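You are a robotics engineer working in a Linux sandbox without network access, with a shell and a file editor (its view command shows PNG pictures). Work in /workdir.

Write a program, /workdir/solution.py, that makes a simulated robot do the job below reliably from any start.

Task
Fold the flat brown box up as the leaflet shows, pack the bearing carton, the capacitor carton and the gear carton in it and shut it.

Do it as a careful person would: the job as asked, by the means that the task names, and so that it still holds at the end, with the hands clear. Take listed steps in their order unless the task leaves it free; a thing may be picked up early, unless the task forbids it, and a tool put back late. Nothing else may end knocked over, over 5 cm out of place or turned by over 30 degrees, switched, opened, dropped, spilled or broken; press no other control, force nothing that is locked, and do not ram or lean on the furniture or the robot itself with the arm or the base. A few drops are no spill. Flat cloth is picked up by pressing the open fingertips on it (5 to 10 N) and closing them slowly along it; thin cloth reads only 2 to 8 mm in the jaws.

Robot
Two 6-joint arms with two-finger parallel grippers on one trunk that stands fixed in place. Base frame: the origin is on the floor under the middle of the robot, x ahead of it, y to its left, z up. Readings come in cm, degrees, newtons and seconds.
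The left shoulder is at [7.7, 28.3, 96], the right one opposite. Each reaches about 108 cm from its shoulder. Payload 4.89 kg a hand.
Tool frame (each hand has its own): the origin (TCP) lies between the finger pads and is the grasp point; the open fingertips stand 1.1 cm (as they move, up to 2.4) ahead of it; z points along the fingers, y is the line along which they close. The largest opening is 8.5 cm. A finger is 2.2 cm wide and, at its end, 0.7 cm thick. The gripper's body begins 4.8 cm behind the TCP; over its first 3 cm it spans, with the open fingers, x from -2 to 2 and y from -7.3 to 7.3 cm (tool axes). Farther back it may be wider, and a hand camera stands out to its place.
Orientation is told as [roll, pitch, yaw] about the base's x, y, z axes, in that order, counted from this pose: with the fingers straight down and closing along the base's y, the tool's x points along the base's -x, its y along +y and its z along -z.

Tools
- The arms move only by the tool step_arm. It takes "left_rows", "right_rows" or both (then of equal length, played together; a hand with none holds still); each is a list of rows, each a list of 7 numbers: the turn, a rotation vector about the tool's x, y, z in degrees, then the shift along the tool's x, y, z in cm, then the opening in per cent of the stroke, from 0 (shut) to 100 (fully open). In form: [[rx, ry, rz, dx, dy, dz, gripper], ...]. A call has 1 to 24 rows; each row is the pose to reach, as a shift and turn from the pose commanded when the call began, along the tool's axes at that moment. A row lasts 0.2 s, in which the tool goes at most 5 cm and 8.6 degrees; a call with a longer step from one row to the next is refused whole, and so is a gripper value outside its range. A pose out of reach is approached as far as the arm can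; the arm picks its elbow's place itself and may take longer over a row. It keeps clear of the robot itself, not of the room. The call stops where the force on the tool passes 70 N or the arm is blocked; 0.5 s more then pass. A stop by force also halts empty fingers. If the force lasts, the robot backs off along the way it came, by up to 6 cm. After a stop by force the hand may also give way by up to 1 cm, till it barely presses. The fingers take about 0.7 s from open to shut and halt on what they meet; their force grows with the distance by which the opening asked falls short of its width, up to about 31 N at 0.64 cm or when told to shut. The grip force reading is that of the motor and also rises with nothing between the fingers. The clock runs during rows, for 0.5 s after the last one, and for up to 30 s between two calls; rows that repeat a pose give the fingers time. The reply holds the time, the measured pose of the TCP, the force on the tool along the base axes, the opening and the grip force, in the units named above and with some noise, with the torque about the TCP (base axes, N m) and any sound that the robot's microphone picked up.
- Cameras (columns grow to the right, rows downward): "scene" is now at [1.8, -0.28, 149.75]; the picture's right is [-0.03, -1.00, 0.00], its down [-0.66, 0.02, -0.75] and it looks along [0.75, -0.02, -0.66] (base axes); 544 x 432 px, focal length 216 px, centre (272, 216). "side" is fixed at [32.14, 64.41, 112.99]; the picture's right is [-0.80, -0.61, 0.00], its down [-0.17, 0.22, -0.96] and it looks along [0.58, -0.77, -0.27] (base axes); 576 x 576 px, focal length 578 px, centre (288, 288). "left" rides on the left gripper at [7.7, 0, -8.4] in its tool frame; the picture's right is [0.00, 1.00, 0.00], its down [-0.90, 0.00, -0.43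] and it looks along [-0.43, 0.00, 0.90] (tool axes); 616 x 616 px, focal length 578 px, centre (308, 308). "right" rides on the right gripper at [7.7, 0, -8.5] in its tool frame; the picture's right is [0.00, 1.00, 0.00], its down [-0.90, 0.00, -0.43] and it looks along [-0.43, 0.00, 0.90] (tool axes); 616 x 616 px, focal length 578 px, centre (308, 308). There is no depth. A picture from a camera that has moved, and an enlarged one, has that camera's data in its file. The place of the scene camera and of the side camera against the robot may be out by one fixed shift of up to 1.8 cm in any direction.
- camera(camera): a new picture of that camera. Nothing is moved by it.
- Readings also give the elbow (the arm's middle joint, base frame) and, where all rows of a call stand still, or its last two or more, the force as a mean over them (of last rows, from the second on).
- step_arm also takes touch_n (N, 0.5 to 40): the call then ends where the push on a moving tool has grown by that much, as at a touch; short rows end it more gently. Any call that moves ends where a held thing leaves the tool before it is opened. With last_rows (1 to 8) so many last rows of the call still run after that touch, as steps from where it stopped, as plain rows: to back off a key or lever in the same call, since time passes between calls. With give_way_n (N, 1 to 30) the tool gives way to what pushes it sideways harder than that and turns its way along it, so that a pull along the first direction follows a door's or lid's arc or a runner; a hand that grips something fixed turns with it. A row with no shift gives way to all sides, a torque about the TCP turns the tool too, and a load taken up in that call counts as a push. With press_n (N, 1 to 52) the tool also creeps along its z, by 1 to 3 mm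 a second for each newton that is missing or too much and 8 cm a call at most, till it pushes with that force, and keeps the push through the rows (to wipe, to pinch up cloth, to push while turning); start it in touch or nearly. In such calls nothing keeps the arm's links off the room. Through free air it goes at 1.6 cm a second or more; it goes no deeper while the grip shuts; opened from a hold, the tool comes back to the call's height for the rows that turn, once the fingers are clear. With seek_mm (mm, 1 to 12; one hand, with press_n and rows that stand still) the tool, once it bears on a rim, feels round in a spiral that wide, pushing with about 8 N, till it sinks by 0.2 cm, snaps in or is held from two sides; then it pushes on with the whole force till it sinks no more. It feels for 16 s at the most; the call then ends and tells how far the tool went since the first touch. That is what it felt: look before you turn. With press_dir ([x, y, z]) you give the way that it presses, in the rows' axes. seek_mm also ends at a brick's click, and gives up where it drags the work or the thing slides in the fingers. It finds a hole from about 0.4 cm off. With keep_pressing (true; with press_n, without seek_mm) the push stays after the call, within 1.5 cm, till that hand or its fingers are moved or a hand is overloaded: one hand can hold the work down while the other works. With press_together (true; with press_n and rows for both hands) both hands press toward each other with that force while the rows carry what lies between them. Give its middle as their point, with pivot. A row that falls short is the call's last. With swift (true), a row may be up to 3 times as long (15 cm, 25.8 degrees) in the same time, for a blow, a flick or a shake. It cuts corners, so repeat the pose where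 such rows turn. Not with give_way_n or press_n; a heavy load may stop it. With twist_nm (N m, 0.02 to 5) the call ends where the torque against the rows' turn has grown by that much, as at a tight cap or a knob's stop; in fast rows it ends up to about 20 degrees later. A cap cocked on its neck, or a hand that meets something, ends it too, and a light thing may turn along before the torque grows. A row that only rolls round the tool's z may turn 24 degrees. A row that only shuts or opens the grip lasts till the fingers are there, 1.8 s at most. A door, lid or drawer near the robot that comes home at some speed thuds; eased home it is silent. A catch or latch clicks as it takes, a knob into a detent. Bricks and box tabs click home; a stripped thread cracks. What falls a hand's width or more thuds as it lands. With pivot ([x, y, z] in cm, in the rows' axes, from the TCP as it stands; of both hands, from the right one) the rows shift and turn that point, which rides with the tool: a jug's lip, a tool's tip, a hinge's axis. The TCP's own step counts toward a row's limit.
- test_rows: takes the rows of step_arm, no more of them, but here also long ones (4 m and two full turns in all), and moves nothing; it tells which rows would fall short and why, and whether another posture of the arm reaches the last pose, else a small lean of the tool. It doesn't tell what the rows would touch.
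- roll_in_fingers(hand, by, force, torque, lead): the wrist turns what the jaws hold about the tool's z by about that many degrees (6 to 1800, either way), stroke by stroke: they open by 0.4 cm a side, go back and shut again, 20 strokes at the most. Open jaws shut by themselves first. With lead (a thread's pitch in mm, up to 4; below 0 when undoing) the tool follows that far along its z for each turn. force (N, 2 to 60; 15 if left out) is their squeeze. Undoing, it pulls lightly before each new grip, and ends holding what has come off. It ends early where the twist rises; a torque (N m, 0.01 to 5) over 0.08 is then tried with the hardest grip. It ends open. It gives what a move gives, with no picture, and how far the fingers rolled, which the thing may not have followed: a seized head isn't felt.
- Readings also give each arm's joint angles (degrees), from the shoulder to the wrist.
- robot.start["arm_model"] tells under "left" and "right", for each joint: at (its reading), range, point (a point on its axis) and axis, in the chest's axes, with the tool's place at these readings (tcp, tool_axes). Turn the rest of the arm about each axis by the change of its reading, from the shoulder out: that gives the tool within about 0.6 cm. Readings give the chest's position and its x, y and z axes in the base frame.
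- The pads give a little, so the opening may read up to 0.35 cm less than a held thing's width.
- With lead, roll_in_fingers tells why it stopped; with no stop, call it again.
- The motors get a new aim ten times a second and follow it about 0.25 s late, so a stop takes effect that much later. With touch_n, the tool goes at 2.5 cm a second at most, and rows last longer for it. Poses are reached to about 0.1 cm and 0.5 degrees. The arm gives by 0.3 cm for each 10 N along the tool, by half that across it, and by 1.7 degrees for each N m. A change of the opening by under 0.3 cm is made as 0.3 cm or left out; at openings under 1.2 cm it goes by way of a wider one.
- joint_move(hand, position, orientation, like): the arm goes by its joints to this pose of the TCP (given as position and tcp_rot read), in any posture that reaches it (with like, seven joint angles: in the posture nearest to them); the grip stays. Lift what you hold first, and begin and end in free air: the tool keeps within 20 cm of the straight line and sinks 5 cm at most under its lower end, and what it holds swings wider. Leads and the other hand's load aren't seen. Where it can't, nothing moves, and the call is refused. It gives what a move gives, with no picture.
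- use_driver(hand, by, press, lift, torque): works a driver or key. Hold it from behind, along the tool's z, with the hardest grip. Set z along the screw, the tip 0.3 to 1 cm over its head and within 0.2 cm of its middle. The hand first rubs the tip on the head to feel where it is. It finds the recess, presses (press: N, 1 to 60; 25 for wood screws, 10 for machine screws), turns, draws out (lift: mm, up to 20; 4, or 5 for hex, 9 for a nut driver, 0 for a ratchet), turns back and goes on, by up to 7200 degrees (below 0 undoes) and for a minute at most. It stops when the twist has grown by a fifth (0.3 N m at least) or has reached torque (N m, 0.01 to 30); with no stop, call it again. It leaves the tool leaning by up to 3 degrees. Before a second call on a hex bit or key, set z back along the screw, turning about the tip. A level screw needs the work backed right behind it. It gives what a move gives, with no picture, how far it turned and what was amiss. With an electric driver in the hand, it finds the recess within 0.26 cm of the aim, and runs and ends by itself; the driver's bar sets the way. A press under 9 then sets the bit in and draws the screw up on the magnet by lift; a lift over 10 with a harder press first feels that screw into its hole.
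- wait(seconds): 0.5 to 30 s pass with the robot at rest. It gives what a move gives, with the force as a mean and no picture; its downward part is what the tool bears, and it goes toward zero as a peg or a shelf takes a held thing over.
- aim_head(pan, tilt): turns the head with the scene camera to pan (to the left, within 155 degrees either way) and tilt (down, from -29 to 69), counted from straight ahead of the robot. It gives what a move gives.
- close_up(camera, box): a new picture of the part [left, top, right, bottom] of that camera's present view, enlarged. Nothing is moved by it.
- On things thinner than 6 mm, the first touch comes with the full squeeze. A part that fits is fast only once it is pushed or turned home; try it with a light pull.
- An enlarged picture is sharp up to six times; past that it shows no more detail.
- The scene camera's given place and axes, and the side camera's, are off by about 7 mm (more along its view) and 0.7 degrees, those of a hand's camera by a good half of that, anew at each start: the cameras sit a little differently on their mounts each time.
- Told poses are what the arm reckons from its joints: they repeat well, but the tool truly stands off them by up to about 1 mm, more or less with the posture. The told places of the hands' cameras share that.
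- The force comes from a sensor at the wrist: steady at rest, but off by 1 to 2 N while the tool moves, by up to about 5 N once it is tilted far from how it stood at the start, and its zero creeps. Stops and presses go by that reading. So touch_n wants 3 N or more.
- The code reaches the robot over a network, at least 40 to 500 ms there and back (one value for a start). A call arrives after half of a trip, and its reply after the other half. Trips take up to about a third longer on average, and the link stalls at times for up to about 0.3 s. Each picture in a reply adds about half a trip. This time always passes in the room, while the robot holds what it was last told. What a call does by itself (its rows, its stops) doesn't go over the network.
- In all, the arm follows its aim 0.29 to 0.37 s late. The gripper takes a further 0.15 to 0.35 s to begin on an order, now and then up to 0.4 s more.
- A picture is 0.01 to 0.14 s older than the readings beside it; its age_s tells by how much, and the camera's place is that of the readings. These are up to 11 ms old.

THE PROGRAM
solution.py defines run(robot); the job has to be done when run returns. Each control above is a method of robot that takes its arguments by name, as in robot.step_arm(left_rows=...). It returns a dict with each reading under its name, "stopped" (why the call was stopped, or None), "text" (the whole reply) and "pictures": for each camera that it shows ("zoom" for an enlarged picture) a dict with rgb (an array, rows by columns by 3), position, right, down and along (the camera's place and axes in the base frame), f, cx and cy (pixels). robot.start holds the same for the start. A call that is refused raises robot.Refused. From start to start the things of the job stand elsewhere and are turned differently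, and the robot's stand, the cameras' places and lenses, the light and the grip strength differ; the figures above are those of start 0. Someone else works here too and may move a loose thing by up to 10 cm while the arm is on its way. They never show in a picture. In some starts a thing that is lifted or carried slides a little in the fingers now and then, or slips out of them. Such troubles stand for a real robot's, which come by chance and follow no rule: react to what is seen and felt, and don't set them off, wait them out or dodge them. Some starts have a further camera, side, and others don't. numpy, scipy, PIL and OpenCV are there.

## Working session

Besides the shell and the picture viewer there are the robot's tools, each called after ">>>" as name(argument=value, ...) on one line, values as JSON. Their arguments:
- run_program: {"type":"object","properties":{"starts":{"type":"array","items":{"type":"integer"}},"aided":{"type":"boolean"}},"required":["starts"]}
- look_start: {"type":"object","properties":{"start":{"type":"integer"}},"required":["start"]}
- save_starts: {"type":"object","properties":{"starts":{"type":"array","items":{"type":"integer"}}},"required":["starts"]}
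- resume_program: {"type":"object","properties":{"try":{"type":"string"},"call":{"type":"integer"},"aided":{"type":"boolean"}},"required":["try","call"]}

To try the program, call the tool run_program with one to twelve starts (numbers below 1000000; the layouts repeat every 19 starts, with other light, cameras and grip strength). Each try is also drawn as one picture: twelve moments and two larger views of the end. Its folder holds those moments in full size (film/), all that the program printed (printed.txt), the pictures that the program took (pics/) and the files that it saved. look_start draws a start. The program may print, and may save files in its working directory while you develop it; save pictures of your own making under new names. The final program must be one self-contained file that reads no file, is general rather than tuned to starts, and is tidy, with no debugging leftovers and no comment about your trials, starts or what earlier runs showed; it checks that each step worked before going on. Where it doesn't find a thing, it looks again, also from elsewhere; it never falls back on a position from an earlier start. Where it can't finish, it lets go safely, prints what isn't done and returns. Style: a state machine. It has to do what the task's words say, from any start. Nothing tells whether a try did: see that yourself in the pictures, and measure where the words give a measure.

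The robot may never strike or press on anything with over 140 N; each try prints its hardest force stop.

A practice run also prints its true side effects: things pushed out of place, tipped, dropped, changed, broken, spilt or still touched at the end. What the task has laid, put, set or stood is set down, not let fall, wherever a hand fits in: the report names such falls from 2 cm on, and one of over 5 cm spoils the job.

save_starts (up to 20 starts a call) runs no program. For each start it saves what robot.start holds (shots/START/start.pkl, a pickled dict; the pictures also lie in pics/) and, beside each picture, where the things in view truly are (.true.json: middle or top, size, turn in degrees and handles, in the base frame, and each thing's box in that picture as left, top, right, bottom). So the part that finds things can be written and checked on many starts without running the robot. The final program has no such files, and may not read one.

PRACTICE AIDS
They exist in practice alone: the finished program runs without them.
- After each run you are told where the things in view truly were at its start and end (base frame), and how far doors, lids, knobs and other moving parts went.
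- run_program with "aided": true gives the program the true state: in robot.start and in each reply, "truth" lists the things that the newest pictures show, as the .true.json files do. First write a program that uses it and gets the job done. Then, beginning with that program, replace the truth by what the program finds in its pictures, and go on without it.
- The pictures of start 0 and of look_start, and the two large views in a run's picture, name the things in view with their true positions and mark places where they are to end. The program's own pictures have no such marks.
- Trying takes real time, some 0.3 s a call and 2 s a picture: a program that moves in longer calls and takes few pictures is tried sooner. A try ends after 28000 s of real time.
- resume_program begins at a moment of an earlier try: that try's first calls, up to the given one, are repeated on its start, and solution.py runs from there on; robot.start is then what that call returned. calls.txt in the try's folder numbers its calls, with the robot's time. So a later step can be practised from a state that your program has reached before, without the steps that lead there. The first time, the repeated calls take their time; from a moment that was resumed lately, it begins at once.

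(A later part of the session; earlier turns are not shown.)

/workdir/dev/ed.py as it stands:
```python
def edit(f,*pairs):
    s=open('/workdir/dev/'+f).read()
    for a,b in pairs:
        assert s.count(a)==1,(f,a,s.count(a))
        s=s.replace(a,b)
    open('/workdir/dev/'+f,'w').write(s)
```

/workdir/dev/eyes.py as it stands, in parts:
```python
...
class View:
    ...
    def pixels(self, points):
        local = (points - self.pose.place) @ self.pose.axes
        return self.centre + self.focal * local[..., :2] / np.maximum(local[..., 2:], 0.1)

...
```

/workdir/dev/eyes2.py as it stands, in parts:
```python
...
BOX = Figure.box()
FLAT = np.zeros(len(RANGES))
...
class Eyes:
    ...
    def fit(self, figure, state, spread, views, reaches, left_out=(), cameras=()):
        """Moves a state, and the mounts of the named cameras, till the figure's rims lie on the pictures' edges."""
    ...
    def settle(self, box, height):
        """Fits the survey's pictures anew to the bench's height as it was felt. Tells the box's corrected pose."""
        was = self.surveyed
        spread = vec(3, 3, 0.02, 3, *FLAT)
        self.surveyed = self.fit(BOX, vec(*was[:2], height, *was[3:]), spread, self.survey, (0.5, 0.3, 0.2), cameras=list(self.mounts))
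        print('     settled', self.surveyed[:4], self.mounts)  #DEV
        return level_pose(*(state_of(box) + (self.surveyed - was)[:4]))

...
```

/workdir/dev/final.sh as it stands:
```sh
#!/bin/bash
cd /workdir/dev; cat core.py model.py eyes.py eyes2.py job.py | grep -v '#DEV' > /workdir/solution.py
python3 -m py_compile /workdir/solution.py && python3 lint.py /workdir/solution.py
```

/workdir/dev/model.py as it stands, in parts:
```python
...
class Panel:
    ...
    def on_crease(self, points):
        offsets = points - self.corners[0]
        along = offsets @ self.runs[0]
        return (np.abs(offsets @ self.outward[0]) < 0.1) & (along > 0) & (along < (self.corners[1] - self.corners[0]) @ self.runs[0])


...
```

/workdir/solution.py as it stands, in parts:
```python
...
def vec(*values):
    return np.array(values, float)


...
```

>>> run_program(starts=[304,309,301], aided=true)

```text
start 304: the program ran to its end; ended at 66 s after 33 calls; force stops 0; side effects: none; picture: runs/061_start304/film.png
truly, at the start (base frame, cm): flat brown box middle [81.0, 0.3, 76.1], turned 161.0 degrees; bearing carton middle [100.8, 11.0, 77.2], turned -95.0 degrees; flat brown box inside top [81.0, 0.1, 76.3], turned 161.0 degrees; capacitor carton middle [99.9, 1.7, 77.3], turned -103.0 degrees; gear carton middle [97.9, -7.9, 77.1], turned -91.0 degrees; flat brown box right front ear middle [74.0, 14.0, 76.1], turned to -0.0 degrees (shut 90.0, open 0.0); flat brown box inner wall middle [86.2, 15.4, 76.1], turned to 0.0 degrees (shut 90.0, open 0.0); flat brown box wall top middle [85.3, 12.9, 76.1], turned to -0.0 degrees (shut 90.0, open 0.0); flat brown box front wall middle [84.4, 10.3, 76.1], turned to -0.0 degrees (shut 90.0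, open 0.0); flat brown box right side middle [70.5, 3.9, 76.1], turned to 0.0 degrees (shut 90.0, open 0.0); test block lid middle [97.3, 35.0, 79.0], turned to -0.0 degrees (shut 0.0, open 100.0); flat brown box right lid wing middle [64.7, -16.3, 76.1], turned to 0.0 degrees (shut 90.0, open 0.0); quick-connect test block middle [98.0, 35.0, 78.1], turned -90.0 degrees; flat brown box lid flap middle [71.2, -28.3, 76.1], turned to 0.0 degrees (shut 90.0, open 0.0); flat brown box left front ear middle [95.0, 6.9, 76.1], turned to -0.0 degrees (shut 90.0, open 0.0); flat brown box lid middle [74.3, -19.2, 76.1], turned to 0.0 degrees (shut 90.0, open 0.0)
truly, at the end (base frame, cm): flat brown box middle [72.4, 16.4, 76.1], turned 180.0 degrees; bearing carton middle [100.8, 11.0, 77.2], turned -95.0 degrees; flat brown box inside top [72.4, 16.3, 76.3], turned 180.0 degrees; capacitor carton middle [99.9, 1.7, 77.3], turned -103.0 degrees; gear carton middle [97.9, -7.9, 77.1], turned -91.0 degrees; flat brown box lid flap middle [72.3, -13.8, 76.2], turned to -0.0 degrees (shut 90.0, open 0.0); flat brown box lid middle [72.3, -4.2, 76.2], turned to -0.0 degrees (shut 90.0, open 0.0); flat brown box left lid wing middle [82.4, -4.5, 76.2], turned to 0.0 degrees (shut 90.0, open 0.0); flat brown box right lid wing middle [62.3, -4.4, 76.2], turned to -0.0 degrees (shut 90.0, open 0.0); flat brown box back wall middle [72.4, 5.9, 76.2], turned to 0.0 degrees (shut 90.0, open 0.0); flat brown box front wall middle [72.5, 27.0, 76.2], turned to 0.0 degrees (shut 90.0, open 0.0); flat brown box right side middle [61.4, 16.5, 76.2], turned to 0.0 degrees (shut 90.0, open 0.0); flat brown box left side middle [83.5, 16.4, 76.2], turned to 0.0 degrees (shut 90.0, open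 0.0); flat brown box wall top middle [72.5, 29.8, 76.2], turned to -0.0 degrees (shut 90.0, open 0.0); flat brown box left back ear middle [83.4, 5.9, 76.2], turned to 0.1 degrees (shut 90.0, open 0.0); flat brown box right back ear middle [61.3, 6.0, 76.2], turned to 0.1 degrees (shut 90.0, open 0.0)
truly, parts that move: flat brown box right front ear turns from 90 (shut) to 0 (open) degrees: -0 at the start, -0 to -0 on the way, 0 at the end; flat brown box inner wall turns from 90 (shut) to 0 (open) degrees: 0 at the start, 0 to 0 on the way, -0 at the end; flat brown box wall top turns from 90 (shut) to 0 (open) degrees: -0 at the start, -0 to -0 on the way, -0 at the end; flat brown box front wall turns from 90 (shut) to 0 (open) degrees: -0 at the start, -0 to -0 on the way, 0 at the end; flat brown box right side turns from 90 (shut) to 0 (open) degrees: 0 at the start, 0 to 0 on the way, 0 at the end; test block lid turns from 0 (shut) to 100 (open) degrees: -0 at the start, -0 to -0 on the way, -0 at the end; flat brown box right lid wing turns from 90 (shut) to 0 (open) degrees: 0 at the start, 0 to 0 on the way, -0 at the end; flat brown box lid flap turns from 90 (shut) to 0 (open) degrees: 0 at the start, 0 to 0 on the way, -0 at the end

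start 309: the program ran to its end; ended at 75 s after 35 calls; force stops 0; side effects: none; picture: runs/061_start309/film.png
truly, at the start (base frame, cm): flat brown box middle [55.2, -10.2, 76.1], turned 167.0 degrees; bearing carton middle [80.6, 4.3, 77.2], turned -73.0 degrees; flat brown box inside top [55.1, -10.4, 76.3], turned 167.0 degrees; capacitor carton middle [80.4, -6.8, 77.3], turned -106.0 degrees; gear carton middle [80.2, -15.3, 77.1], turned -90.0 degrees; flat brown box lid middle [50.6, -30.3, 76.1], turned to -0.0 degrees (shut 90.0, open 0.0); flat brown box left lid wing middle [60.3, -32.9, 76.1], turned to 0.0 degrees (shut 90.0, open 0.0); flat brown box inner wall middle [58.7, 5.4, 76.1], turned to 0.0 degrees (shut 90.0, open 0.0); flat brown box lid flap middle [48.5, -39.7, 76.1], turned to 0.0 degrees (shut 90.0, open 0.0); flat brown box wall top middle [58.1, 2.8, 76.1], turned to -0.0 degrees (shut 90.0, open 0.0); flat brown box back wall middle [52.8, -20.5, 76.1], turned to -0.0 degrees (shut 90.0, open 0.0); flat brown box left back ear middle [63.6, -22.9, 76.1], turned to 0.0 degrees (shut 90.0, open 0.0); flat brown box right lid wing middle [40.8, -28.4, 76.1], turned to 0.0 degrees (shut 90.0, open 0.0); flat brown box front wall middle [57.5, 0.1, 76.1], turned to -0.0 degrees (shut 90.0, open 0.0); test block lid middle [77.2, 30.0, 79.0], turned to -0.0 degrees (shut 0.0, open 100.0); flat brown box left front ear middle [68.3, -2.2, 76.1], turned to -0.0 degrees (shut 90.0, open 0.0)
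truly, at the end (base frame, cm): flat brown box middle [53.1, 16.5, 76.2], turned 180.0 degrees; bearing carton middle [80.6, 4.3, 77.2], turned -73.0 degrees; flat brown box inside top [53.1, 16.3, 76.3], turned 180.0 degrees; capacitor carton middle [80.4, -6.8, 77.3], turned -106.0 degrees; gear carton middle [80.2, -15.3, 77.1], turned -90.0 degrees; flat brown box lid flap middle [53.0, -13.7, 76.2], turned to -0.0 degrees (shut 90.0, open 0.0); flat brown box lid middle [53.0, -4.1, 76.2], turned to 0.0 degrees (shut 90.0, open 0.0); flat brown box right lid wing middle [43.0, -4.4, 76.2], turned to -0.0 degrees (shut 90.0, open 0.0); flat brown box left lid wing middle [63.1, -4.4, 76.2], turned to 0.0 degrees (shut 90.0, open 0.0); flat brown box back wall middle [53.0, 5.9, 76.2], turned to -0.0 degrees (shut 90.0, open 0.0); flat brown box front wall middle [53.1, 27.1, 76.2], turned to 0.3 degrees (shut 90.0, open 0.0); flat brown box right side middle [42.0, 16.5, 76.2], turned to -0.0 degrees (shut 90.0, open 0.0); flat brown box left side middle [64.1, 16.5, 76.2], turned to 0.0 degrees (shut 90.0, open 0.0); flat brown box wall top middle [53.1, 29.8, 76.2], turned to 0.0 degrees (shut 90.0, open 0.0); flat brown box right back ear middle [42.0, 6.0, 76.2], turned to 0.2 degrees (shut 90.0, open 0.0); flat brown box left back ear middle [64.1, 6.0, 76.2], turned to 0.2 degrees (shut 90.0, open 0.0)
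truly, parts that move: flat brown box lid turns from 90 (shut) to 0 (open) degrees: -0 at the start, -0 to 0.3 on the way, 0 at the end; flat brown box left lid wing turns from 90 (shut) to 0 (open) degrees: 0 at the start, 0 to 0 on the way, 0 at the end; flat brown box inner wall turns from 90 (shut) to 0 (open) degrees: 0 at the start, 0 to 0 on the way, -0 at the end; flat brown box lid flap turns from 90 (shut) to 0 (open) degrees: 0 at the start, 0 to 0 on the way, -0 at the end; flat brown box wall top turns from 90 (shut) to 0 (open) degrees: -0 at the start, -0 to -0 on the way, 0 at the end; flat brown box back wall turns from 90 (shut) to 0 (open) degrees: -0 at the start, -0 to -0 on the way, -0 at the end; flat brown box left back ear turns from 90 (shut) to 0 (open) degrees: 0 at the start, 0 to 0.2 on the way, 0.2 at the end; flat brown box right lid wing turns from 90 (shut) to 0 (open) degrees: 0 at the start, 0 to 0 on the way, -0 at the end

start 301: the program ran to its end; ended at 57 s after 32 calls; force stops 0; side effects: none; picture: runs/061_start301/film.png
truly, at the start (base frame, cm): flat brown box middle [71.5, 12.0, 76.1], turned -164.0 degrees; bearing carton middle [94.5, 17.0, 77.2], turned -91.0 degrees; flat brown box inside top [71.5, 11.8, 76.3], turned -164.0 degrees; capacitor carton middle [92.7, 9.7, 77.3], turned -95.0 degrees; gear carton middle [95.0, -7.2, 77.1], turned -84.0 degrees; flat brown box right lid wing middle [67.7, -10.9, 76.1], turned to 0.0 degrees (shut 90.0, open 0.0); flat brown box inner wall middle [67.0, 27.4, 76.1], turned to 0.0 degrees (shut 90.0, open 0.0); flat brown box right back ear middle [63.8, -1.2, 76.1], turned to 0.0 degrees (shut 90.0, open 0.0); flat brown box wall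 top middle [67.8, 24.8, 76.1], turned to -0.0 degrees (shut 90.0, open 0.0); flat brown box right front ear middle [57.9, 19.2, 76.1], turned to -0.0 degrees (shut 90.0, open 0.0); flat brown box front wall middle [68.5, 22.2, 76.1], turned to -0.0 degrees (shut 90.0, open 0.0); flat brown box right side middle [60.9, 8.9, 76.1], turned to 0.0 degrees (shut 90.0, open 0.0); flat brown box lid middle [77.3, -7.8, 76.1], turned to 0.0 degrees (shut 90.0, open 0.0); flat brown box left front ear middle [79.1, 25.4, 76.1], turned to -0.0 degrees (shut 90.0, open 0.0); flat brown box back wall middle [74.5, 1.8, 76.1], turned to -0.0 degrees (shut 90.0, open 0.0); flat brown box lid flap middle [79.9, -17.0, 76.1], turned to 0.0 degrees (shut 90.0, open 0.0)
truly, at the end (base frame, cm): flat brown box middle [67.8, 16.5, 76.1], turned -180.0 degrees; bearing carton middle [94.5, 17.0, 77.2], turned -91.0 degrees; flat brown box inside top [67.8, 16.3, 76.3], turned -180.0 degrees; capacitor carton middle [92.7, 9.7, 77.3], turned -95.0 degrees; gear carton middle [95.0, -7.2, 77.1], turned -84.0 degrees; flat brown box lid flap middle [67.8, -13.7, 76.2], turned to -0.0 degrees (shut 90.0, open 0.0); flat brown box lid middle [67.8, -4.1, 76.2], turned to 0.0 degrees (shut 90.0, open 0.0); flat brown box right lid wing middle [57.7, -4.4, 76.2], turned to -0.0 degrees (shut 90.0, open 0.0); flat brown box left lid wing middle [77.8, -4.4, 76.2], turned to 0.0 degrees (shut 90.0, open 0.0); flat brown box back wall middle [67.8, 5.9, 76.1], turned to -0.0 degrees (shut 90.0, open 0.0); flat brown box front wall middle [67.8, 27.1, 76.2], turned to 0.0 degrees (shut 90.0, open 0.0); flat brown box right side middle [56.7, 16.5, 76.2], turned to 0.0 degrees (shut 90.0, open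 0.0); flat brown box left side middle [78.8, 16.5, 76.2], turned to 0.0 degrees (shut 90.0, open 0.0); flat brown box wall top middle [67.8, 29.8, 76.2], turned to -0.0 degrees (shut 90.0, open 0.0); flat brown box right back ear middle [56.7, 6.0, 76.2], turned to 0.1 degrees (shut 90.0, open 0.0); flat brown box left back ear middle [78.8, 6.0, 76.2], turned to 0.0 degrees (shut 90.0, open 0.0)
truly, parts that move: flat brown box right lid wing turns from 90 (shut) to 0 (open) degrees: 0 at the start, 0 to 0 on the way, -0 at the end; flat brown box inner wall turns from 90 (shut) to 0 (open) degrees: 0 at the start, 0 to 0 on the way, -0 at the end; flat brown box right back ear turns from 90 (shut) to 0 (open) degrees: 0 at the start, 0 to 0.1 on the way, 0.1 at the end; flat brown box wall top turns from 90 (shut) to 0 (open) degrees: -0 at the start, -0 to -0 on the way, -0 at the end; flat brown box right front ear turns from 90 (shut) to 0 (open) degrees: -0 at the start, -0 to -0 on the way, 0 at the end; flat brown box front wall turns from 90 (shut) to 0 (open) degrees: -0 at the start, -0 to -0 on the way, 0 at the end; flat brown box right side turns from 90 (shut) to 0 (open) degrees: 0 at the start, 0 to 0 on the way, 0 at the end; flat brown box lid turns from 90 (shut) to 0 (open) degrees: 0 at the start, 0 to 0.3 on the way, 0 at the end
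```

```bash
cd /workdir/dev && python - <<'EOF'
import cv2
im=cv2.imread('../runs/060_start304/pics/004_left.png')[215:490,30:420]
im=cv2.rotate(im,cv2.ROTATE_180)
cv2.imwrite('/workdir/m1.png',cv2.resize(im,None,fx=3.5,fy=3.5,interpolation=cv2.INTER_CUBIC))
EOF
ls /workdir/*.png
```

```text
/workdir/m1.png
/workdir/m2.png
/workdir/r_002_left.png
/workdir/r_009_right.png
```

View /workdir/m1.png

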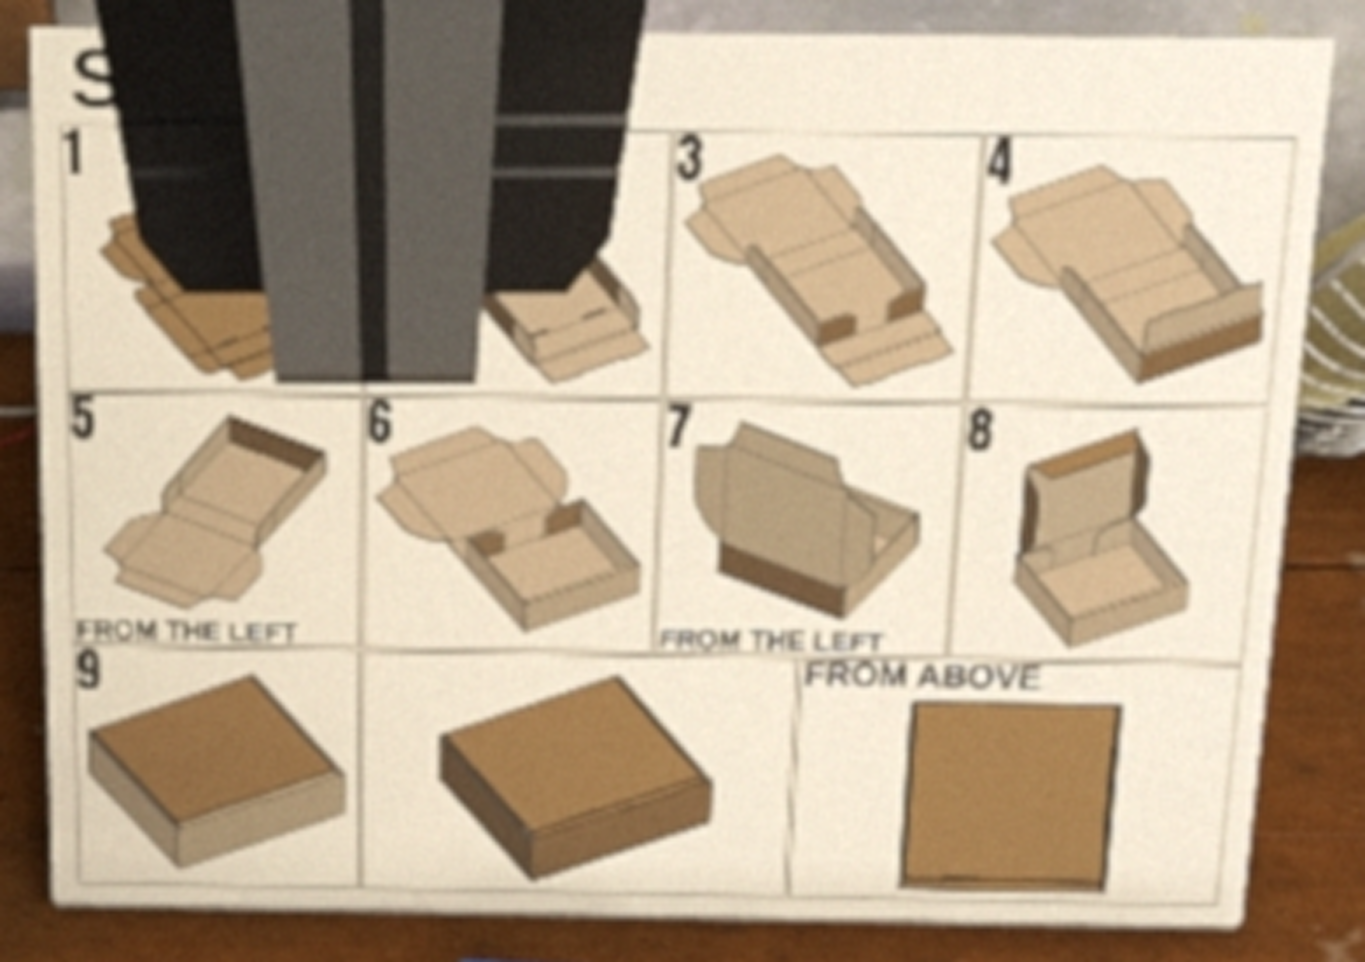

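```bash
cd /workdir/dev && ./final.sh; awk 'length>125{print FILENAME":"FNR": "length": "$0}' core.py model.py eyes.py eyes2.py job.py | grep -v "#DEV"
```

```text
undefined set()
unused defs set()
unused globals set()
unused attrs set()
lines 1465 long [(315, 133), (330, 134), (331, 137), (473, 131), (791, 135), (805, 133)]
model.py:43: 133:         return (np.abs(offsets @ self.outward[0]) < 0.1) & (along > 0) & (along < (self.corners[1] - self.corners[0]) @ self.runs[0])
model.py:58: 134:         f"{word} front ear": Panel(f"{word} side", [(8.95, 7.82), (13.25, 7.82), (13.25, 11.8), (12.2, 13.75), (8.95, 13.75)], which),
model.py:59: 137:         f"{word} back ear": Panel(f"{word} side", [(8.95, -7.82), (13.25, -7.82), (13.25, -11.35), (12.2, -13.3), (8.95, -13.3)], which),
model.py:121: 126:              for part, span in (("side", (0, 100)), ("front ear", (-30, 110)), ("back ear", (-30, 110)), ("wing", (0, 110)))}}
eyes.py:64: 131:         return cv2.remap(self.colour, grid, None, cv2.INTER_LINEAR, borderMode=cv2.BORDER_REPLICATE).reshape(*pixels.shape[:-1], 3)
eyes2.py:42: 128:         balls = np.vstack([self.arms.balls(hand, self.arms.joint_angles(hand), self.arms.measured(hand).gap) for hand in HANDS])
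eyes2.py:90: 127:                 step = -np.linalg.solve(trust @ rates + np.eye(len(free)), trust @ miss + (values - start)[free] / scale[free])
eyes2.py:115: 128:                 sums = [self.rating(trial, views, maps, left_out) - 0.02 * abs(trial[index] - state[index]) for trial in trials]
eyes2.py:168: 135:         self.surveyed = self.fit(BOX, vec(*was[:2], height, *was[3:]), spread, self.survey, (0.5, 0.3, 0.2), cameras=list(self.mounts))
eyes2.py:183: 133:             guesses = [vec(*(near[:2] + shift), *near[2:]) for near in (state, rough) for shift in product((-1.5, 0, 1.5), repeat=2)]
job.py:62: 129:         self.aside = {hand: [Pose([48, y, self.arms.aim[hand].place[2] + 3], UPRIGHT)] for hand, y in ((LEFT, 42), (RIGHT, -42))}
job.py:271: 126:         self.arms.fly({hand: [pose @ beside(hand, gap, level[hand]) for pose in self.box.toward(goal, 16)] for hand in HANDS})
job.py:424: 128:         """How near the arm comes to the box and the other cartons at poses in the base frame; less than any if out of reach."""
job.py:474: 127:         return bool(np.abs(corners[:, 0]).max() < 7.9 and np.abs(corners[:, 1] + 0.5).max() < 6.9 and corners[:, 2].max() < 4.8
```

```bash
cd /workdir/dev && python - <<'EOF'
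from ed import edit
edit('model.py',
('''        along = offsets @ self.runs[0]
        return (np.abs(offsets @ self.outward[0]) < 0.1) & (along > 0) & (along < (self.corners[1] - self.corners[0]) @ self.runs[0])
''','''        along, length = offsets @ self.runs[0], np.linalg.norm(self.corners[1] - self.corners[0])
        return (np.abs(offsets @ self.outward[0]) < 0.1) & (along > 0) & (along < length)
'''),
('''[(8.95, 7.82), (13.25, 7.82), (13.25, 11.8), (12.2, 13.75), (8.95, 13.75)], which),''',
 '''[(8.95, 7.82), (13.25, 7.82), (13.25, 11.8),
                                                    (12.2, 13.75), (8.95, 13.75)], which),'''),
('''[(8.95, -7.82), (13.25, -7.82), (13.25, -11.35), (12.2, -13.3), (8.95, -13.3)], which),''',
 '''[(8.95, -7.82), (13.25, -7.82), (13.25, -11.35),
                                                   (12.2, -13.3), (8.95, -13.3)], which),'''))
edit('eyes.py',
('''        return cv2.remap(self.colour, grid, None, cv2.INTER_LINEAR, borderMode=cv2.BORDER_REPLICATE).reshape(*pixels.shape[:-1], 3)
''','''        colours = cv2.remap(self.colour, grid, None, cv2.INTER_LINEAR, borderMode=cv2.BORDER_REPLICATE)
        return colours.reshape(*pixels.shape[:-1], 3)
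'''))
edit('eyes2.py',
('''        spread = vec(3, 3, 0.02, 3, *FLAT)
        self.surveyed = self.fit(BOX, vec(*was[:2], height, *was[3:]), spread, self.survey, (0.5, 0.3, 0.2), cameras=list(self.mounts))
''','''        self.surveyed = self.fit(BOX, vec(*was[:2], height, *was[3:]), vec(3, 3, 0.02, 3, *FLAT), self.survey,
                                 (0.5, 0.3, 0.2), cameras=list(self.mounts))
'''),
('''            guesses = [vec(*(near[:2] + shift), *near[2:]) for near in (state, rough) for shift in product((-1.5, 0, 1.5), repeat=2)]
''','''            guesses = [vec(*(near[:2] + shift), *near[2:])
                       for near in (state, rough) for shift in product((-1.5, 0, 1.5), repeat=2)]
'''))
EOF
./final.sh && cp ../solution.py old/final_062.py && for f in core model eyes eyes2 job; do cp $f.py old/${f}_062.py; done
```

```text
undefined set()
unused defs set()
unused globals set()
unused attrs set()
lines 1469 long []
```

>>> run_program(starts=[320,321,322,323,324,325,326,327,328,329])

```text
start 320: the program ran to its end; ended at 760 s after 303 calls; force stops 0; side effects: none; picture: runs/062_start320/film.png
truly, at the start (base frame, cm): flat brown box middle [71.5, 12.0, 76.1], turned -164.0 degrees; bearing carton middle [94.5, 17.0, 77.2], turned -91.0 degrees; flat brown box inside top [71.5, 11.8, 76.3], turned -164.0 degrees; capacitor carton middle [92.7, 9.7, 77.3], turned -95.0 degrees; gear carton middle [95.0, -7.2, 77.1], turned -84.0 degrees; flat brown box inner wall middle [67.0, 27.4, 76.1], turned to 0.0 degrees (shut 90.0, open 0.0); flat brown box wall top middle [67.8, 24.8, 76.1], turned to -0.0 degrees (shut 90.0, open 0.0); flat brown box front wall middle [68.5, 22.2, 76.1], turned to -0.0 degrees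 (shut 90.0, open 0.0); flat brown box right lid wing middle [67.7, -10.9, 76.1], turned to 0.0 degrees (shut 90.0, open 0.0); flat brown box right front ear middle [57.9, 19.2, 76.1], turned to -0.0 degrees (shut 90.0, open 0.0); flat brown box left front ear middle [79.1, 25.4, 76.1], turned to -0.0 degrees (shut 90.0, open 0.0); flat brown box lid flap middle [79.9, -17.0, 76.1], turned to 0.0 degrees (shut 90.0, open 0.0); flat brown box lid middle [77.3, -7.8, 76.1], turned to 0.0 degrees (shut 90.0, open 0.0); flat brown box right back ear middle [63.8, -1.2, 76.1], turned to 0.0 degrees (shut 90.0, open 0.0); test block lid middle [92.3, 40.0, 79.0], turned to -0.0 degrees (shut 0.0, open 100.0); flat brown box right side middle [60.9, 8.9, 76.1], turned to 0.0 degrees (shut 90.0, open 0.0)
truly, at the end (base frame, cm): flat brown box middle [68.8, 15.7, 76.1], turned -178.0 degrees; bearing carton middle [64.1, 15.4, 77.5], turned -88.0 degrees; flat brown box inside top [68.8, 15.5, 76.3], turned -178.0 degrees; capacitor carton middle [69.1, 15.5, 77.6], turned -87.0 degrees; gear carton middle [73.8, 15.4, 77.4], turned -87.0 degrees; flat brown box wall top middle [68.4, 23.5, 81.0], turned to 85.3 degrees (shut 90.0, open 0.0); flat brown box right front ear middle [62.7, 23.3, 78.6], turned to 89.6 degrees (shut 90.0, open 0.0); flat brown box front wall middle [68.4, 23.9, 78.6], turned to 89.4 degrees (shut 90.0, open 0.0); flat brown box inner wall middle [68.4, 23.2, 78.6], turned to 93.9 degrees (shut 90.0, open 0.0); flat brown box lid flap middle [68.5, 22.7, 78.3], turned to 84.8 degrees (shut 90.0, open 0.0); flat brown box left front ear middle [74.2, 23.8, 78.6], turned to 89.6 degrees (shut 90.0, open 0.0); flat brown box lid middle [68.8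, 15.0, 80.6], turned to 94.9 degrees (shut 90.0, open 0.0); flat brown box right side middle [60.1, 15.3, 78.6], turned to 89.6 degrees (shut 90.0, open 0.0); flat brown box right lid wing middle [60.6, 14.9, 78.8], turned to 89.7 degrees (shut 90.0, open 0.0); flat brown box left side middle [77.4, 16.0, 78.6], turned to 89.6 degrees (shut 90.0, open 0.0); flat brown box left lid wing middle [77.0, 15.6, 78.8], turned to 88.2 degrees (shut 90.0, open 0.0)
truly, parts that move: flat brown box inner wall turns from 90 (shut) to 0 (open) degrees: 0 at the start, 0 to 122.2 on the way, 93.9 at the end; flat brown box wall top turns from 90 (shut) to 0 (open) degrees: -0 at the start, -0 to 87.1 on the way, 85.3 at the end; flat brown box front wall turns from 90 (shut) to 0 (open) degrees: -0 at the start, -0 to 90.6 on the way, 89.4 at the end; flat brown box right lid wing turns from 90 (shut) to 0 (open) degrees: 0 at the start, 0 to 158.6 on the way, 89.7 at the end; flat brown box right front ear turns from 90 (shut) to 0 (open) degrees: -0 at the start, -28 to 164.2 on the way, 89.6 at the end; flat brown box left front ear turns from 90 (shut) to 0 (open) degrees: -0 at the start, -22 to 164.7 on the way, 89.6 at the end; flat brown box lid flap turns from 90 (shut) to 0 (open) degrees: 0 at the start, 0 to 110 on the way, 84.8 at the end; flat brown box lid turns from 90 (shut) to 0 (open) degrees: 0 at the start, -0.4 to 94.9 on the way, 94.9 at the end
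The box is folded, packed and shut.

start 321: the program ran to its end; ended at 890 s after 314 calls; force stops 0; side effects: none; picture: runs/062_start321/film.png
truly, at the start (base frame, cm): flat brown box middle [78.0, 9.3, 76.1], turned -178.0 degrees; bearing carton middle [100.4, 14.9, 77.2], turned -76.0 degrees; flat brown box inside top [78.0, 9.2, 76.3], turned -178.0 degrees; capacitor carton middle [97.8, 7.2, 77.3], turned -109.0 degrees; gear carton middle [100.7, -3.8, 77.1], turned -71.0 degrees; flat brown box right lid wing middle [68.6, -11.9, 76.1], turned to 0.0 degrees (shut 90.0, open 0.0); flat brown box right back ear middle [67.3, -1.5, 76.1], turned to 0.0 degrees (shut 90.0, open 0.0); flat brown box lid middle [78.7, -11.3, 76.1], turned to 0.0 degrees (shut 90.0, open 0.0); flat brown box right front ear middle [66.7, 19.7, 76.1], turned to -0.0 degrees (shut 90.0, open 0.0); flat brown box lid flap middle [79.0, -20.9, 76.1], turned to 0.0 degrees (shut 90.0, open 0.0); flat brown box back wall middle [78.4, -1.2, 76.1], turned to -0.0 degrees (shut 90.0, open 0.0); flat brown box inner wall middle [77.5, 25.3, 76.1], turned to 0.0 degrees (shut 90.0, open 0.0); flat brown box right side middle [67.0, 9.0, 76.1], turned to 0.0 degrees (shut 90.0, open 0.0); flat brown box wall top middle [77.6, 22.6, 76.1], turned to -0.0 degrees (shut 90.0, open 0.0); flat brown box front wall middle [77.7, 19.9, 76.1], turned to -0.0 degrees (shut 90.0, open 0.0); flat brown box left lid wing middle [88.7, -11.3, 76.1], turned to 0.0 degrees (shut 90.0, open 0.0)
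truly, at the end (base frame, cm): flat brown box middle [73.1, 15.5, 76.1], turned -178.0 degrees; bearing carton middle [68.5, 15.4, 77.5], turned -88.0 degrees; flat brown box inside top [73.1, 15.3, 76.3], turned -178.0 degrees; capacitor carton middle [73.3, 15.4, 77.6], turned -88.0 degrees; gear carton middle [78.6, 15.5, 77.4], turned -89.0 degrees; flat brown box wall top middle [72.9, 23.4, 81.0], turned to 87.9 degrees (shut 90.0, open 0.0); flat brown box right front ear middle [67.2, 23.2, 78.6], turned to 89.6 degrees (shut 90.0, open 0.0); flat brown box front wall middle [72.9, 23.7, 78.6], turned to 89.4 degrees (shut 90.0, open 0.0); flat brown box inner wall middle [72.9, 23.0, 78.6], turned to 91.3 degrees (shut 90.0, open 0.0); flat brown box lid flap middle [72.9, 22.5, 78.4], turned to 85.0 degrees (shut 90.0, open 0.0); flat brown box left front ear middle [78.6, 23.5, 78.6], turned to 89.6 degrees (shut 90.0, open 0.0); flat brown box lid middle [73.2, 14.8, 80.7], turned to 94.7 degrees (shut 90.0, open 0.0); flat brown box right side middle [64.5, 15.2, 78.6], turned to 89.6 degrees (shut 90.0, open 0.0); flat brown box right lid wing middle [65.0, 14.8, 78.8], turned to 89.8 degrees (shut 90.0, open 0.0); flat brown box left side middle [81.8, 15.8, 78.6], turned to 89.6 degrees (shut 90.0, open 0.0); flat brown box left lid wing middle [81.4, 15.3, 78.8], turned to 90.0 degrees (shut 90.0, open 0.0)
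truly, parts that move: flat brown box right lid wing turns from 90 (shut) to 0 (open) degrees: 0 at the start, 0 to 162 on the way, 89.8 at the end; flat brown box right back ear turns from 90 (shut) to 0 (open) degrees: 0 at the start, -27.9 to 162.9 on the way, 89.5 at the end; flat brown box lid turns from 90 (shut) to 0 (open) degrees: 0 at the start, -0.7 to 94.7 on the way, 94.7 at the end; flat brown box right front ear turns from 90 (shut) to 0 (open) degrees: -0 at the start, -27.9 to 163.5 on the way, 89.6 at the end; flat brown box lid flap turns from 90 (shut) to 0 (open) degrees: 0 at the start, 0 to 111.2 on the way, 85 at the end; flat brown box back wall turns from 90 (shut) to 0 (open) degrees: -0 at the start, -1.8 to 90.6 on the way, 87.5 at the end; flat brown box inner wall turns from 90 (shut) to 0 (open) degrees: 0 at the start, 0 to 122.9 on the way, 91.3 at the end; flat brown box right side turns from 90 (shut) to 0 (open) degrees: 0 at the start, 0 to 146.6 on the way, 89.6 at the end
Trouble with checking the cartons: the gear carton does not lie in its place.
The box is folded, packed and shut.

start 322: the program ran to its end; ended at 782 s after 303 calls; force stops 0; side effects: none; picture: runs/062_start322/film.png
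truly, at the start (base frame, cm): flat brown box middle [68.5, -8.1, 76.1], turned -174.0 degrees; bearing carton middle [84.8, 6.1, 77.2], turned -98.0 degrees; flat brown box inside top [68.5, -8.3, 76.3], turned -174.0 degrees; capacitor carton middle [86.0, -7.2, 77.3], turned -88.0 degrees; gear carton middle [85.3, -15.0, 77.1], turned -90.0 degrees; flat brown box right lid wing middle [60.8, -30.0, 76.1], turned to 0.0 degrees (shut 90.0, open 0.0); flat brown box right back ear middle [58.7, -19.8, 76.1], turned to 0.0 degrees (shut 90.0, open 0.0); test block lid middle [82.3, 30.0, 79.0], turned to -0.0 degrees (shut 0.0, open 100.0); flat brown box lid middle [70.8, -28.6, 76.1], turned to 0.0 degrees (shut 90.0, open 0.0); flat brown box back wall middle [69.7, -18.6, 76.1], turned to -0.0 degrees (shut 90.0, open 0.0); flat brown box inner wall middle [66.8, 7.8, 76.1], turned to 0.0 degrees (shut 90.0, open 0.0); quick-connect test block middle [83.0, 30.0, 78.1], turned -90.0 degrees; flat brown box right side middle [57.5, -9.3, 76.1], turned to 0.0 degrees (shut 90.0, open 0.0); flat brown box lid flap middle [71.8, -38.1, 76.1], turned to 0.0 degrees (shut 90.0, open 0.0); flat brown box wall top middle [67.1, 5.2, 76.1], turned to -0.0 degrees (shut 90.0, open 0.0); flat brown box front wall middle [67.4, 2.4, 76.1], turned to -0.0 degrees (shut 90.0, open 0.0)
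truly, at the end (base frame, cm): flat brown box middle [58.7, 15.1, 76.1], turned -178.0 degrees; bearing carton middle [54.0, 15.0, 77.5], turned -88.0 degrees; flat brown box inside top [58.7, 14.9, 76.3], turned -178.0 degrees; capacitor carton middle [59.0, 14.8, 77.6], turned -88.0 degrees; gear carton middle [63.6, 14.9, 77.4], turned -87.0 degrees; flat brown box wall top middle [58.4, 23.0, 81.0], turned to 88.9 degrees (shut 90.0, open 0.0); flat brown box right front ear middle [52.7, 22.7, 78.6], turned to 89.6 degrees (shut 90.0, open 0.0); flat brown box front wall middle [58.4, 23.3, 78.6], turned to 89.4 degrees (shut 90.0, open 0.0); flat brown box inner wall middle [58.4, 22.6, 78.6], turned to 90.3 degrees (shut 90.0, open 0.0); flat brown box lid flap middle [58.4, 22.1, 78.6], turned to 85.7 degrees (shut 90.0, open 0.0); flat brown box left front ear middle [64.2, 23.2, 78.6], turned to 89.6 degrees (shut 90.0, open 0.0); flat brown box lid middle [58.7, 14.4, 80.8], turned to 94.0 degrees (shut 90.0, open 0.0); flat brown box right side middle [50.0, 14.8, 78.6], turned to 89.5 degrees (shut 90.0, open 0.0); flat brown box right lid wing middle [50.5, 14.4, 78.9], turned to 90.1 degrees (shut 90.0, open 0.0); flat brown box left lid wing middle [66.9, 15.0, 78.9], turned to 89.7 degrees (shut 90.0, open 0.0); flat brown box left side middle [67.4, 15.4, 78.6], turned to 89.5 degrees (shut 90.0, open 0.0)
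truly, parts that move: flat brown box right lid wing turns from 90 (shut) to 0 (open) degrees: 0 at the start, 0 to 158.4 on the way, 90.1 at the end; flat brown box right back ear turns from 90 (shut) to 0 (open) degrees: 0 at the start, -28.1 to 164.3 on the way, 89.5 at the end; test block lid turns from 0 (shut) to 100 (open) degrees: -0 at the start, -0 to -0 on the way, -0 at the end; flat brown box lid turns from 90 (shut) to 0 (open) degrees: 0 at the start, -0.4 to 94 on the way, 94 at the end; flat brown box back wall turns from 90 (shut) to 0 (open) degrees: -0 at the start, -1.3 to 90.6 on the way, 87.5 at the end; flat brown box inner wall turns from 90 (shut) to 0 (open) degrees: 0 at the start, 0 to 122.7 on the way, 90.3 at the end; flat brown box right side turns from 90 (shut) to 0 (open) degrees: 0 at the start, 0 to 146.8 on the way, 89.5 at the end; flat brown box lid flap turns from 90 (shut) to 0 (open) degrees: 0 at the start, -0.1 to 111.3 on the way, 85.7 at the end
The box is folded, packed and shut.

start 323: the program ran to its end; ended at 777 s after 301 calls; force stops 0; side effects: none; picture: runs/062_start323/film.png
truly, at the start (base frame, cm): flat brown box middle [81.0, 0.3, 76.1], turned 161.0 degrees; bearing carton middle [100.8, 11.0, 77.2], turned -95.0 degrees; flat brown box inside top [81.0, 0.1, 76.3], turned 161.0 degrees; capacitor carton middle [99.9, 1.7, 77.3], turned -103.0 degrees; gear carton middle [97.9, -7.9, 77.1], turned -91.0 degrees; flat brown box right lid wing middle [64.7, -16.3, 76.1], turned to 0.0 degrees (shut 90.0, open 0.0); flat brown box lid flap middle [71.2, -28.3, 76.1], turned to 0.0 degrees (shut 90.0, open 0.0); flat brown box lid middle [74.3, -19.2, 76.1], turned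 to 0.0 degrees (shut 90.0, open 0.0); flat brown box right back ear middle [67.2, -6.1, 76.1], turned to 0.0 degrees (shut 90.0, open 0.0); flat brown box back wall middle [77.6, -9.7, 76.1], turned to -0.0 degrees (shut 90.0, open 0.0); flat brown box left lid wing middle [83.7, -22.8, 76.1], turned to 0.0 degrees (shut 90.0, open 0.0); flat brown box right front ear middle [74.0, 14.0, 76.1], turned to -0.0 degrees (shut 90.0, open 0.0); flat brown box right side middle [70.5, 3.9, 76.1], turned to 0.0 degrees (shut 90.0, open 0.0); flat brown box left back ear middle [88.1, -13.3, 76.1], turned to 0.0 degrees (shut 90.0, open 0.0)
truly, at the end (base frame, cm): flat brown box middle [73.0, 15.5, 76.1], turned -178.0 degrees; bearing carton middle [68.2, 15.1, 77.5], turned -88.0 degrees; flat brown box inside top [73.0, 15.3, 76.3], turned -178.0 degrees; capacitor carton middle [73.3, 15.1, 77.6], turned -88.0 degrees; gear carton middle [77.7, 15.1, 77.4], turned -88.0 degrees; flat brown box wall top middle [72.7, 23.3, 81.0], turned to 89.2 degrees (shut 90.0, open 0.0); flat brown box right front ear middle [67.0, 23.1, 78.6], turned to 89.6 degrees (shut 90.0, open 0.0); flat brown box front wall middle [72.7, 23.6, 78.6], turned to 89.4 degrees (shut 90.0, open 0.0); flat brown box inner wall middle [72.7, 22.9, 78.6], turned to 90.0 degrees (shut 90.0, open 0.0); flat brown box lid flap middle [72.8, 22.5, 78.3], turned to 84.8 degrees (shut 90.0, open 0.0); flat brown box left front ear middle [78.5, 23.5, 78.6], turned to 89.6 degrees (shut 90.0, open 0.0); flat brown box lid middle [73.0, 14.8, 80.6], turned to 94.9 degrees (shut 90.0, open 0.0); flat brown box right side middle [64.3, 15.2, 78.6], turned to 89.6 degrees (shut 90.0, open 0.0); flat brown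 box right lid wing middle [64.8, 14.7, 78.8], turned to 89.5 degrees (shut 90.0, open 0.0); flat brown box left side middle [81.6, 15.7, 78.6], turned to 89.6 degrees (shut 90.0, open 0.0); flat brown box left lid wing middle [81.2, 15.3, 78.8], turned to 90.2 degrees (shut 90.0, open 0.0)
truly, parts that move: flat brown box right lid wing turns from 90 (shut) to 0 (open) degrees: 0 at the start, 0 to 157.6 on the way, 89.5 at the end; flat brown box lid flap turns from 90 (shut) to 0 (open) degrees: 0 at the start, 0 to 108.4 on the way, 84.8 at the end; flat brown box lid turns from 90 (shut) to 0 (open) degrees: 0 at the start, -0.3 to 94.9 on the way, 94.9 at the end; flat brown box right back ear turns from 90 (shut) to 0 (open) degrees: 0 at the start, -27.9 to 165.6 on the way, 89.5 at the end; flat brown box back wall turns from 90 (shut) to 0 (open) degrees: -0 at the start, -1.2 to 90.6 on the way, 87.5 at the end; flat brown box left lid wing turns from 90 (shut) to 0 (open) degrees: 0 at the start, 0 to 158.2 on the way, 90.2 at the end; flat brown box right front ear turns from 90 (shut) to 0 (open) degrees: -0 at the start, -27.9 to 166 on the way, 89.6 at the end; flat brown box right side turns from 90 (shut) to 0 (open) degrees: 0 at the start, 0 to 146.6 on the way, 89.6 at the end
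The box is folded, packed and shut.

start 324: the program ran to its end; ended at 773 s after 301 calls; force stops 0; side effects: none; picture: runs/062_start324/film.png
truly, at the start (base frame, cm): flat brown box middle [73.5, -5.6, 76.1], turned -174.0 degrees; bearing carton middle [95.7, 12.7, 77.2], turned -75.0 degrees; flat brown box inside top [73.6, -5.8, 76.3], turned -174.0 degrees; capacitor carton middle [95.7, -0.4, 77.3], turned -107.0 degrees; gear carton middle [93.1, -9.1, 77.1], turned -71.0 degrees; flat brown box lid flap middle [76.7, -35.7, 76.1], turned to 0.0 degrees (shut 90.0, open 0.0); flat brown box right lid wing middle [65.8, -27.5, 76.1], turned to 0.0 degrees (shut 90.0, open 0.0); flat brown box lid middle [75.7, -26.1, 76.1], turned to 0.0 degrees (shut 90.0, open 0.0); flat brown box inner wall middle [71.9, 10.3, 76.1], turned to 0.0 degrees (shut 90.0, open 0.0); flat brown box left lid wing middle [85.7, -25.4, 76.1], turned to 0.0 degrees (shut 90.0, open 0.0); flat brown box back wall middle [74.7, -16.1, 76.1], turned to -0.0 degrees (shut 90.0, open 0.0); flat brown box right back ear middle [63.7, -17.2, 76.1], turned to 0.0 degrees (shut 90.0, open 0.0); flat brown box wall top middle [72.1, 7.6, 76.1], turned to -0.0 degrees (shut 90.0, open 0.0); flat brown box front wall middle [72.4, 4.9, 76.1], turned to -0.0 degrees (shut 90.0, open 0.0); flat brown box right front ear middle [61.4, 3.9, 76.1], turned to -0.0 degrees (shut 90.0, open 0.0); flat brown box left back ear middle [85.6, -14.9, 76.1], turned to 0.0 degrees (shut 90.0, open 0.0)
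truly, at the end (base frame, cm): flat brown box middle [68.7, 15.6, 76.1], turned -179.0 degrees; bearing carton middle [63.8, 15.7, 77.5], turned -89.0 degrees; flat brown box inside top [68.7, 15.5, 76.3], turned -179.0 degrees; capacitor carton middle [69.0, 15.6, 77.6], turned -89.0 degrees; gear carton middle [73.7, 15.5, 77.4], turned -89.0 degrees; flat brown box wall top middle [68.6, 23.5, 81.0], turned to 88.8 degrees (shut 90.0, open 0.0); flat brown box right front ear middle [62.8, 23.4, 78.6], turned to 89.6 degrees (shut 90.0, open 0.0); flat brown box front wall middle [68.6, 23.8, 78.6], turned to 89.4 degrees (shut 90.0, open 0.0); flat brown box inner wall middle [68.6, 23.1, 78.6], turned to 90.4 degrees (shut 90.0, open 0.0); flat brown box lid flap middle [68.6, 22.7, 78.9], turned to 86.6 degrees (shut 90.0, open 0.0); flat brown box left front ear middle [74.3, 23.6, 78.6], turned to 89.6 degrees (shut 90.0, open 0.0); flat brown box lid middle [68.7, 14.9, 80.9], turned to 93.1 degrees (shut 90.0, open 0.0); flat brown box right lid wing middle [60.5, 15.1, 79.0], turned to 89.8 degrees (shut 90.0, open 0.0); flat brown box right side middle [60.0, 15.5, 78.6], turned to 89.3 degrees (shut 90.0, open 0.0); flat brown box left lid wing middle [76.9, 15.3, 79.0], turned to 89.8 degrees (shut 90.0, open 0.0); flat brown box left side middle [77.4, 15.8, 78.6], turned to 89.3 degrees (shut 90.0, open 0.0)
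truly, parts that move: flat brown box lid flap turns from 90 (shut) to 0 (open) degrees: 0 at the start, -0.1 to 111.4 on the way, 86.6 at the end; flat brown box right lid wing turns from 90 (shut) to 0 (open) degrees: 0 at the start, 0 to 161.7 on the way, 89.8 at the end; flat brown box lid turns from 90 (shut) to 0 (open) degrees: 0 at the start, -0.3 to 93.1 on the way, 93.1 at the end; flat brown box inner wall turns from 90 (shut) to 0 (open) degrees: 0 at the start, 0 to 124.3 on the way, 90.4 at the end; flat brown box left lid wing turns from 90 (shut) to 0 (open) degrees: 0 at the start, 0 to 157.4 on the way, 89.8 at the end; flat brown box back wall turns from 90 (shut) to 0 (open) degrees: -0 at the start, -1.7 to 90.6 on the way, 87.4 at the end; flat brown box right back ear turns from 90 (shut) to 0 (open) degrees: 0 at the start, -32.1 to 165.7 on the way, 92 at the end; flat brown box wall top turns from 90 (shut) to 0 (open) degrees: -0 at the start, -0 to 91.5 on the way, 88.8 at the end
The box is folded, packed and shut.

start 325: the program ran to its end; ended at 873 s after 302 calls; force stops 0; side effects: none; picture: runs/062_start325/film.png
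truly, at the start (base frame, cm): flat brown box middle [78.9, -1.1, 76.1], turned 169.0 degrees; bearing carton middle [100.7, 17.7, 77.2], turned -82.0 degrees; flat brown box inside top [78.8, -1.2, 76.3], turned 169.0 degrees; capacitor carton middle [97.7, 6.0, 77.3], turned -86.0 degrees; gear carton middle [98.4, -3.6, 77.1], turned -121.0 degrees; flat brown box right lid wing middle [65.0, -19.7, 76.1], turned to 0.0 degrees (shut 90.0, open 0.0); flat brown box right back ear middle [66.0, -9.3, 76.1], turned to 0.0 degrees (shut 90.0, open 0.0); flat brown box right front ear middle [70.0, 11.6, 76.1], turned to -0.0 degrees (shut 90.0, open 0.0); flat brown box right side middle [68.0, 1.0, 76.1], turned to 0.0 degrees (shut 90.0, open 0.0); flat brown box lid middle [75.0, -21.3, 76.1], turned to 0.0 degrees (shut 90.0, open 0.0); flat brown box back wall middle [76.9, -11.4, 76.1], turned to -0.0 degrees (shut 90.0, open 0.0); flat brown box lid flap middle [73.1, -30.7, 76.1], turned to 0.0 degrees (shut 90.0, open 0.0); flat brown box inner wall middle [81.9, 14.7, 76.1], turned to 0.0 degrees (shut 90.0, open 0.0); flat brown box wall top middle [81.4, 12.0, 76.1], turned to -0.0 degrees (shut 90.0, open 0.0); flat brown box front wall middle [80.9, 9.3, 76.1], turned to -0.0 degrees (shut 90.0, open 0.0)
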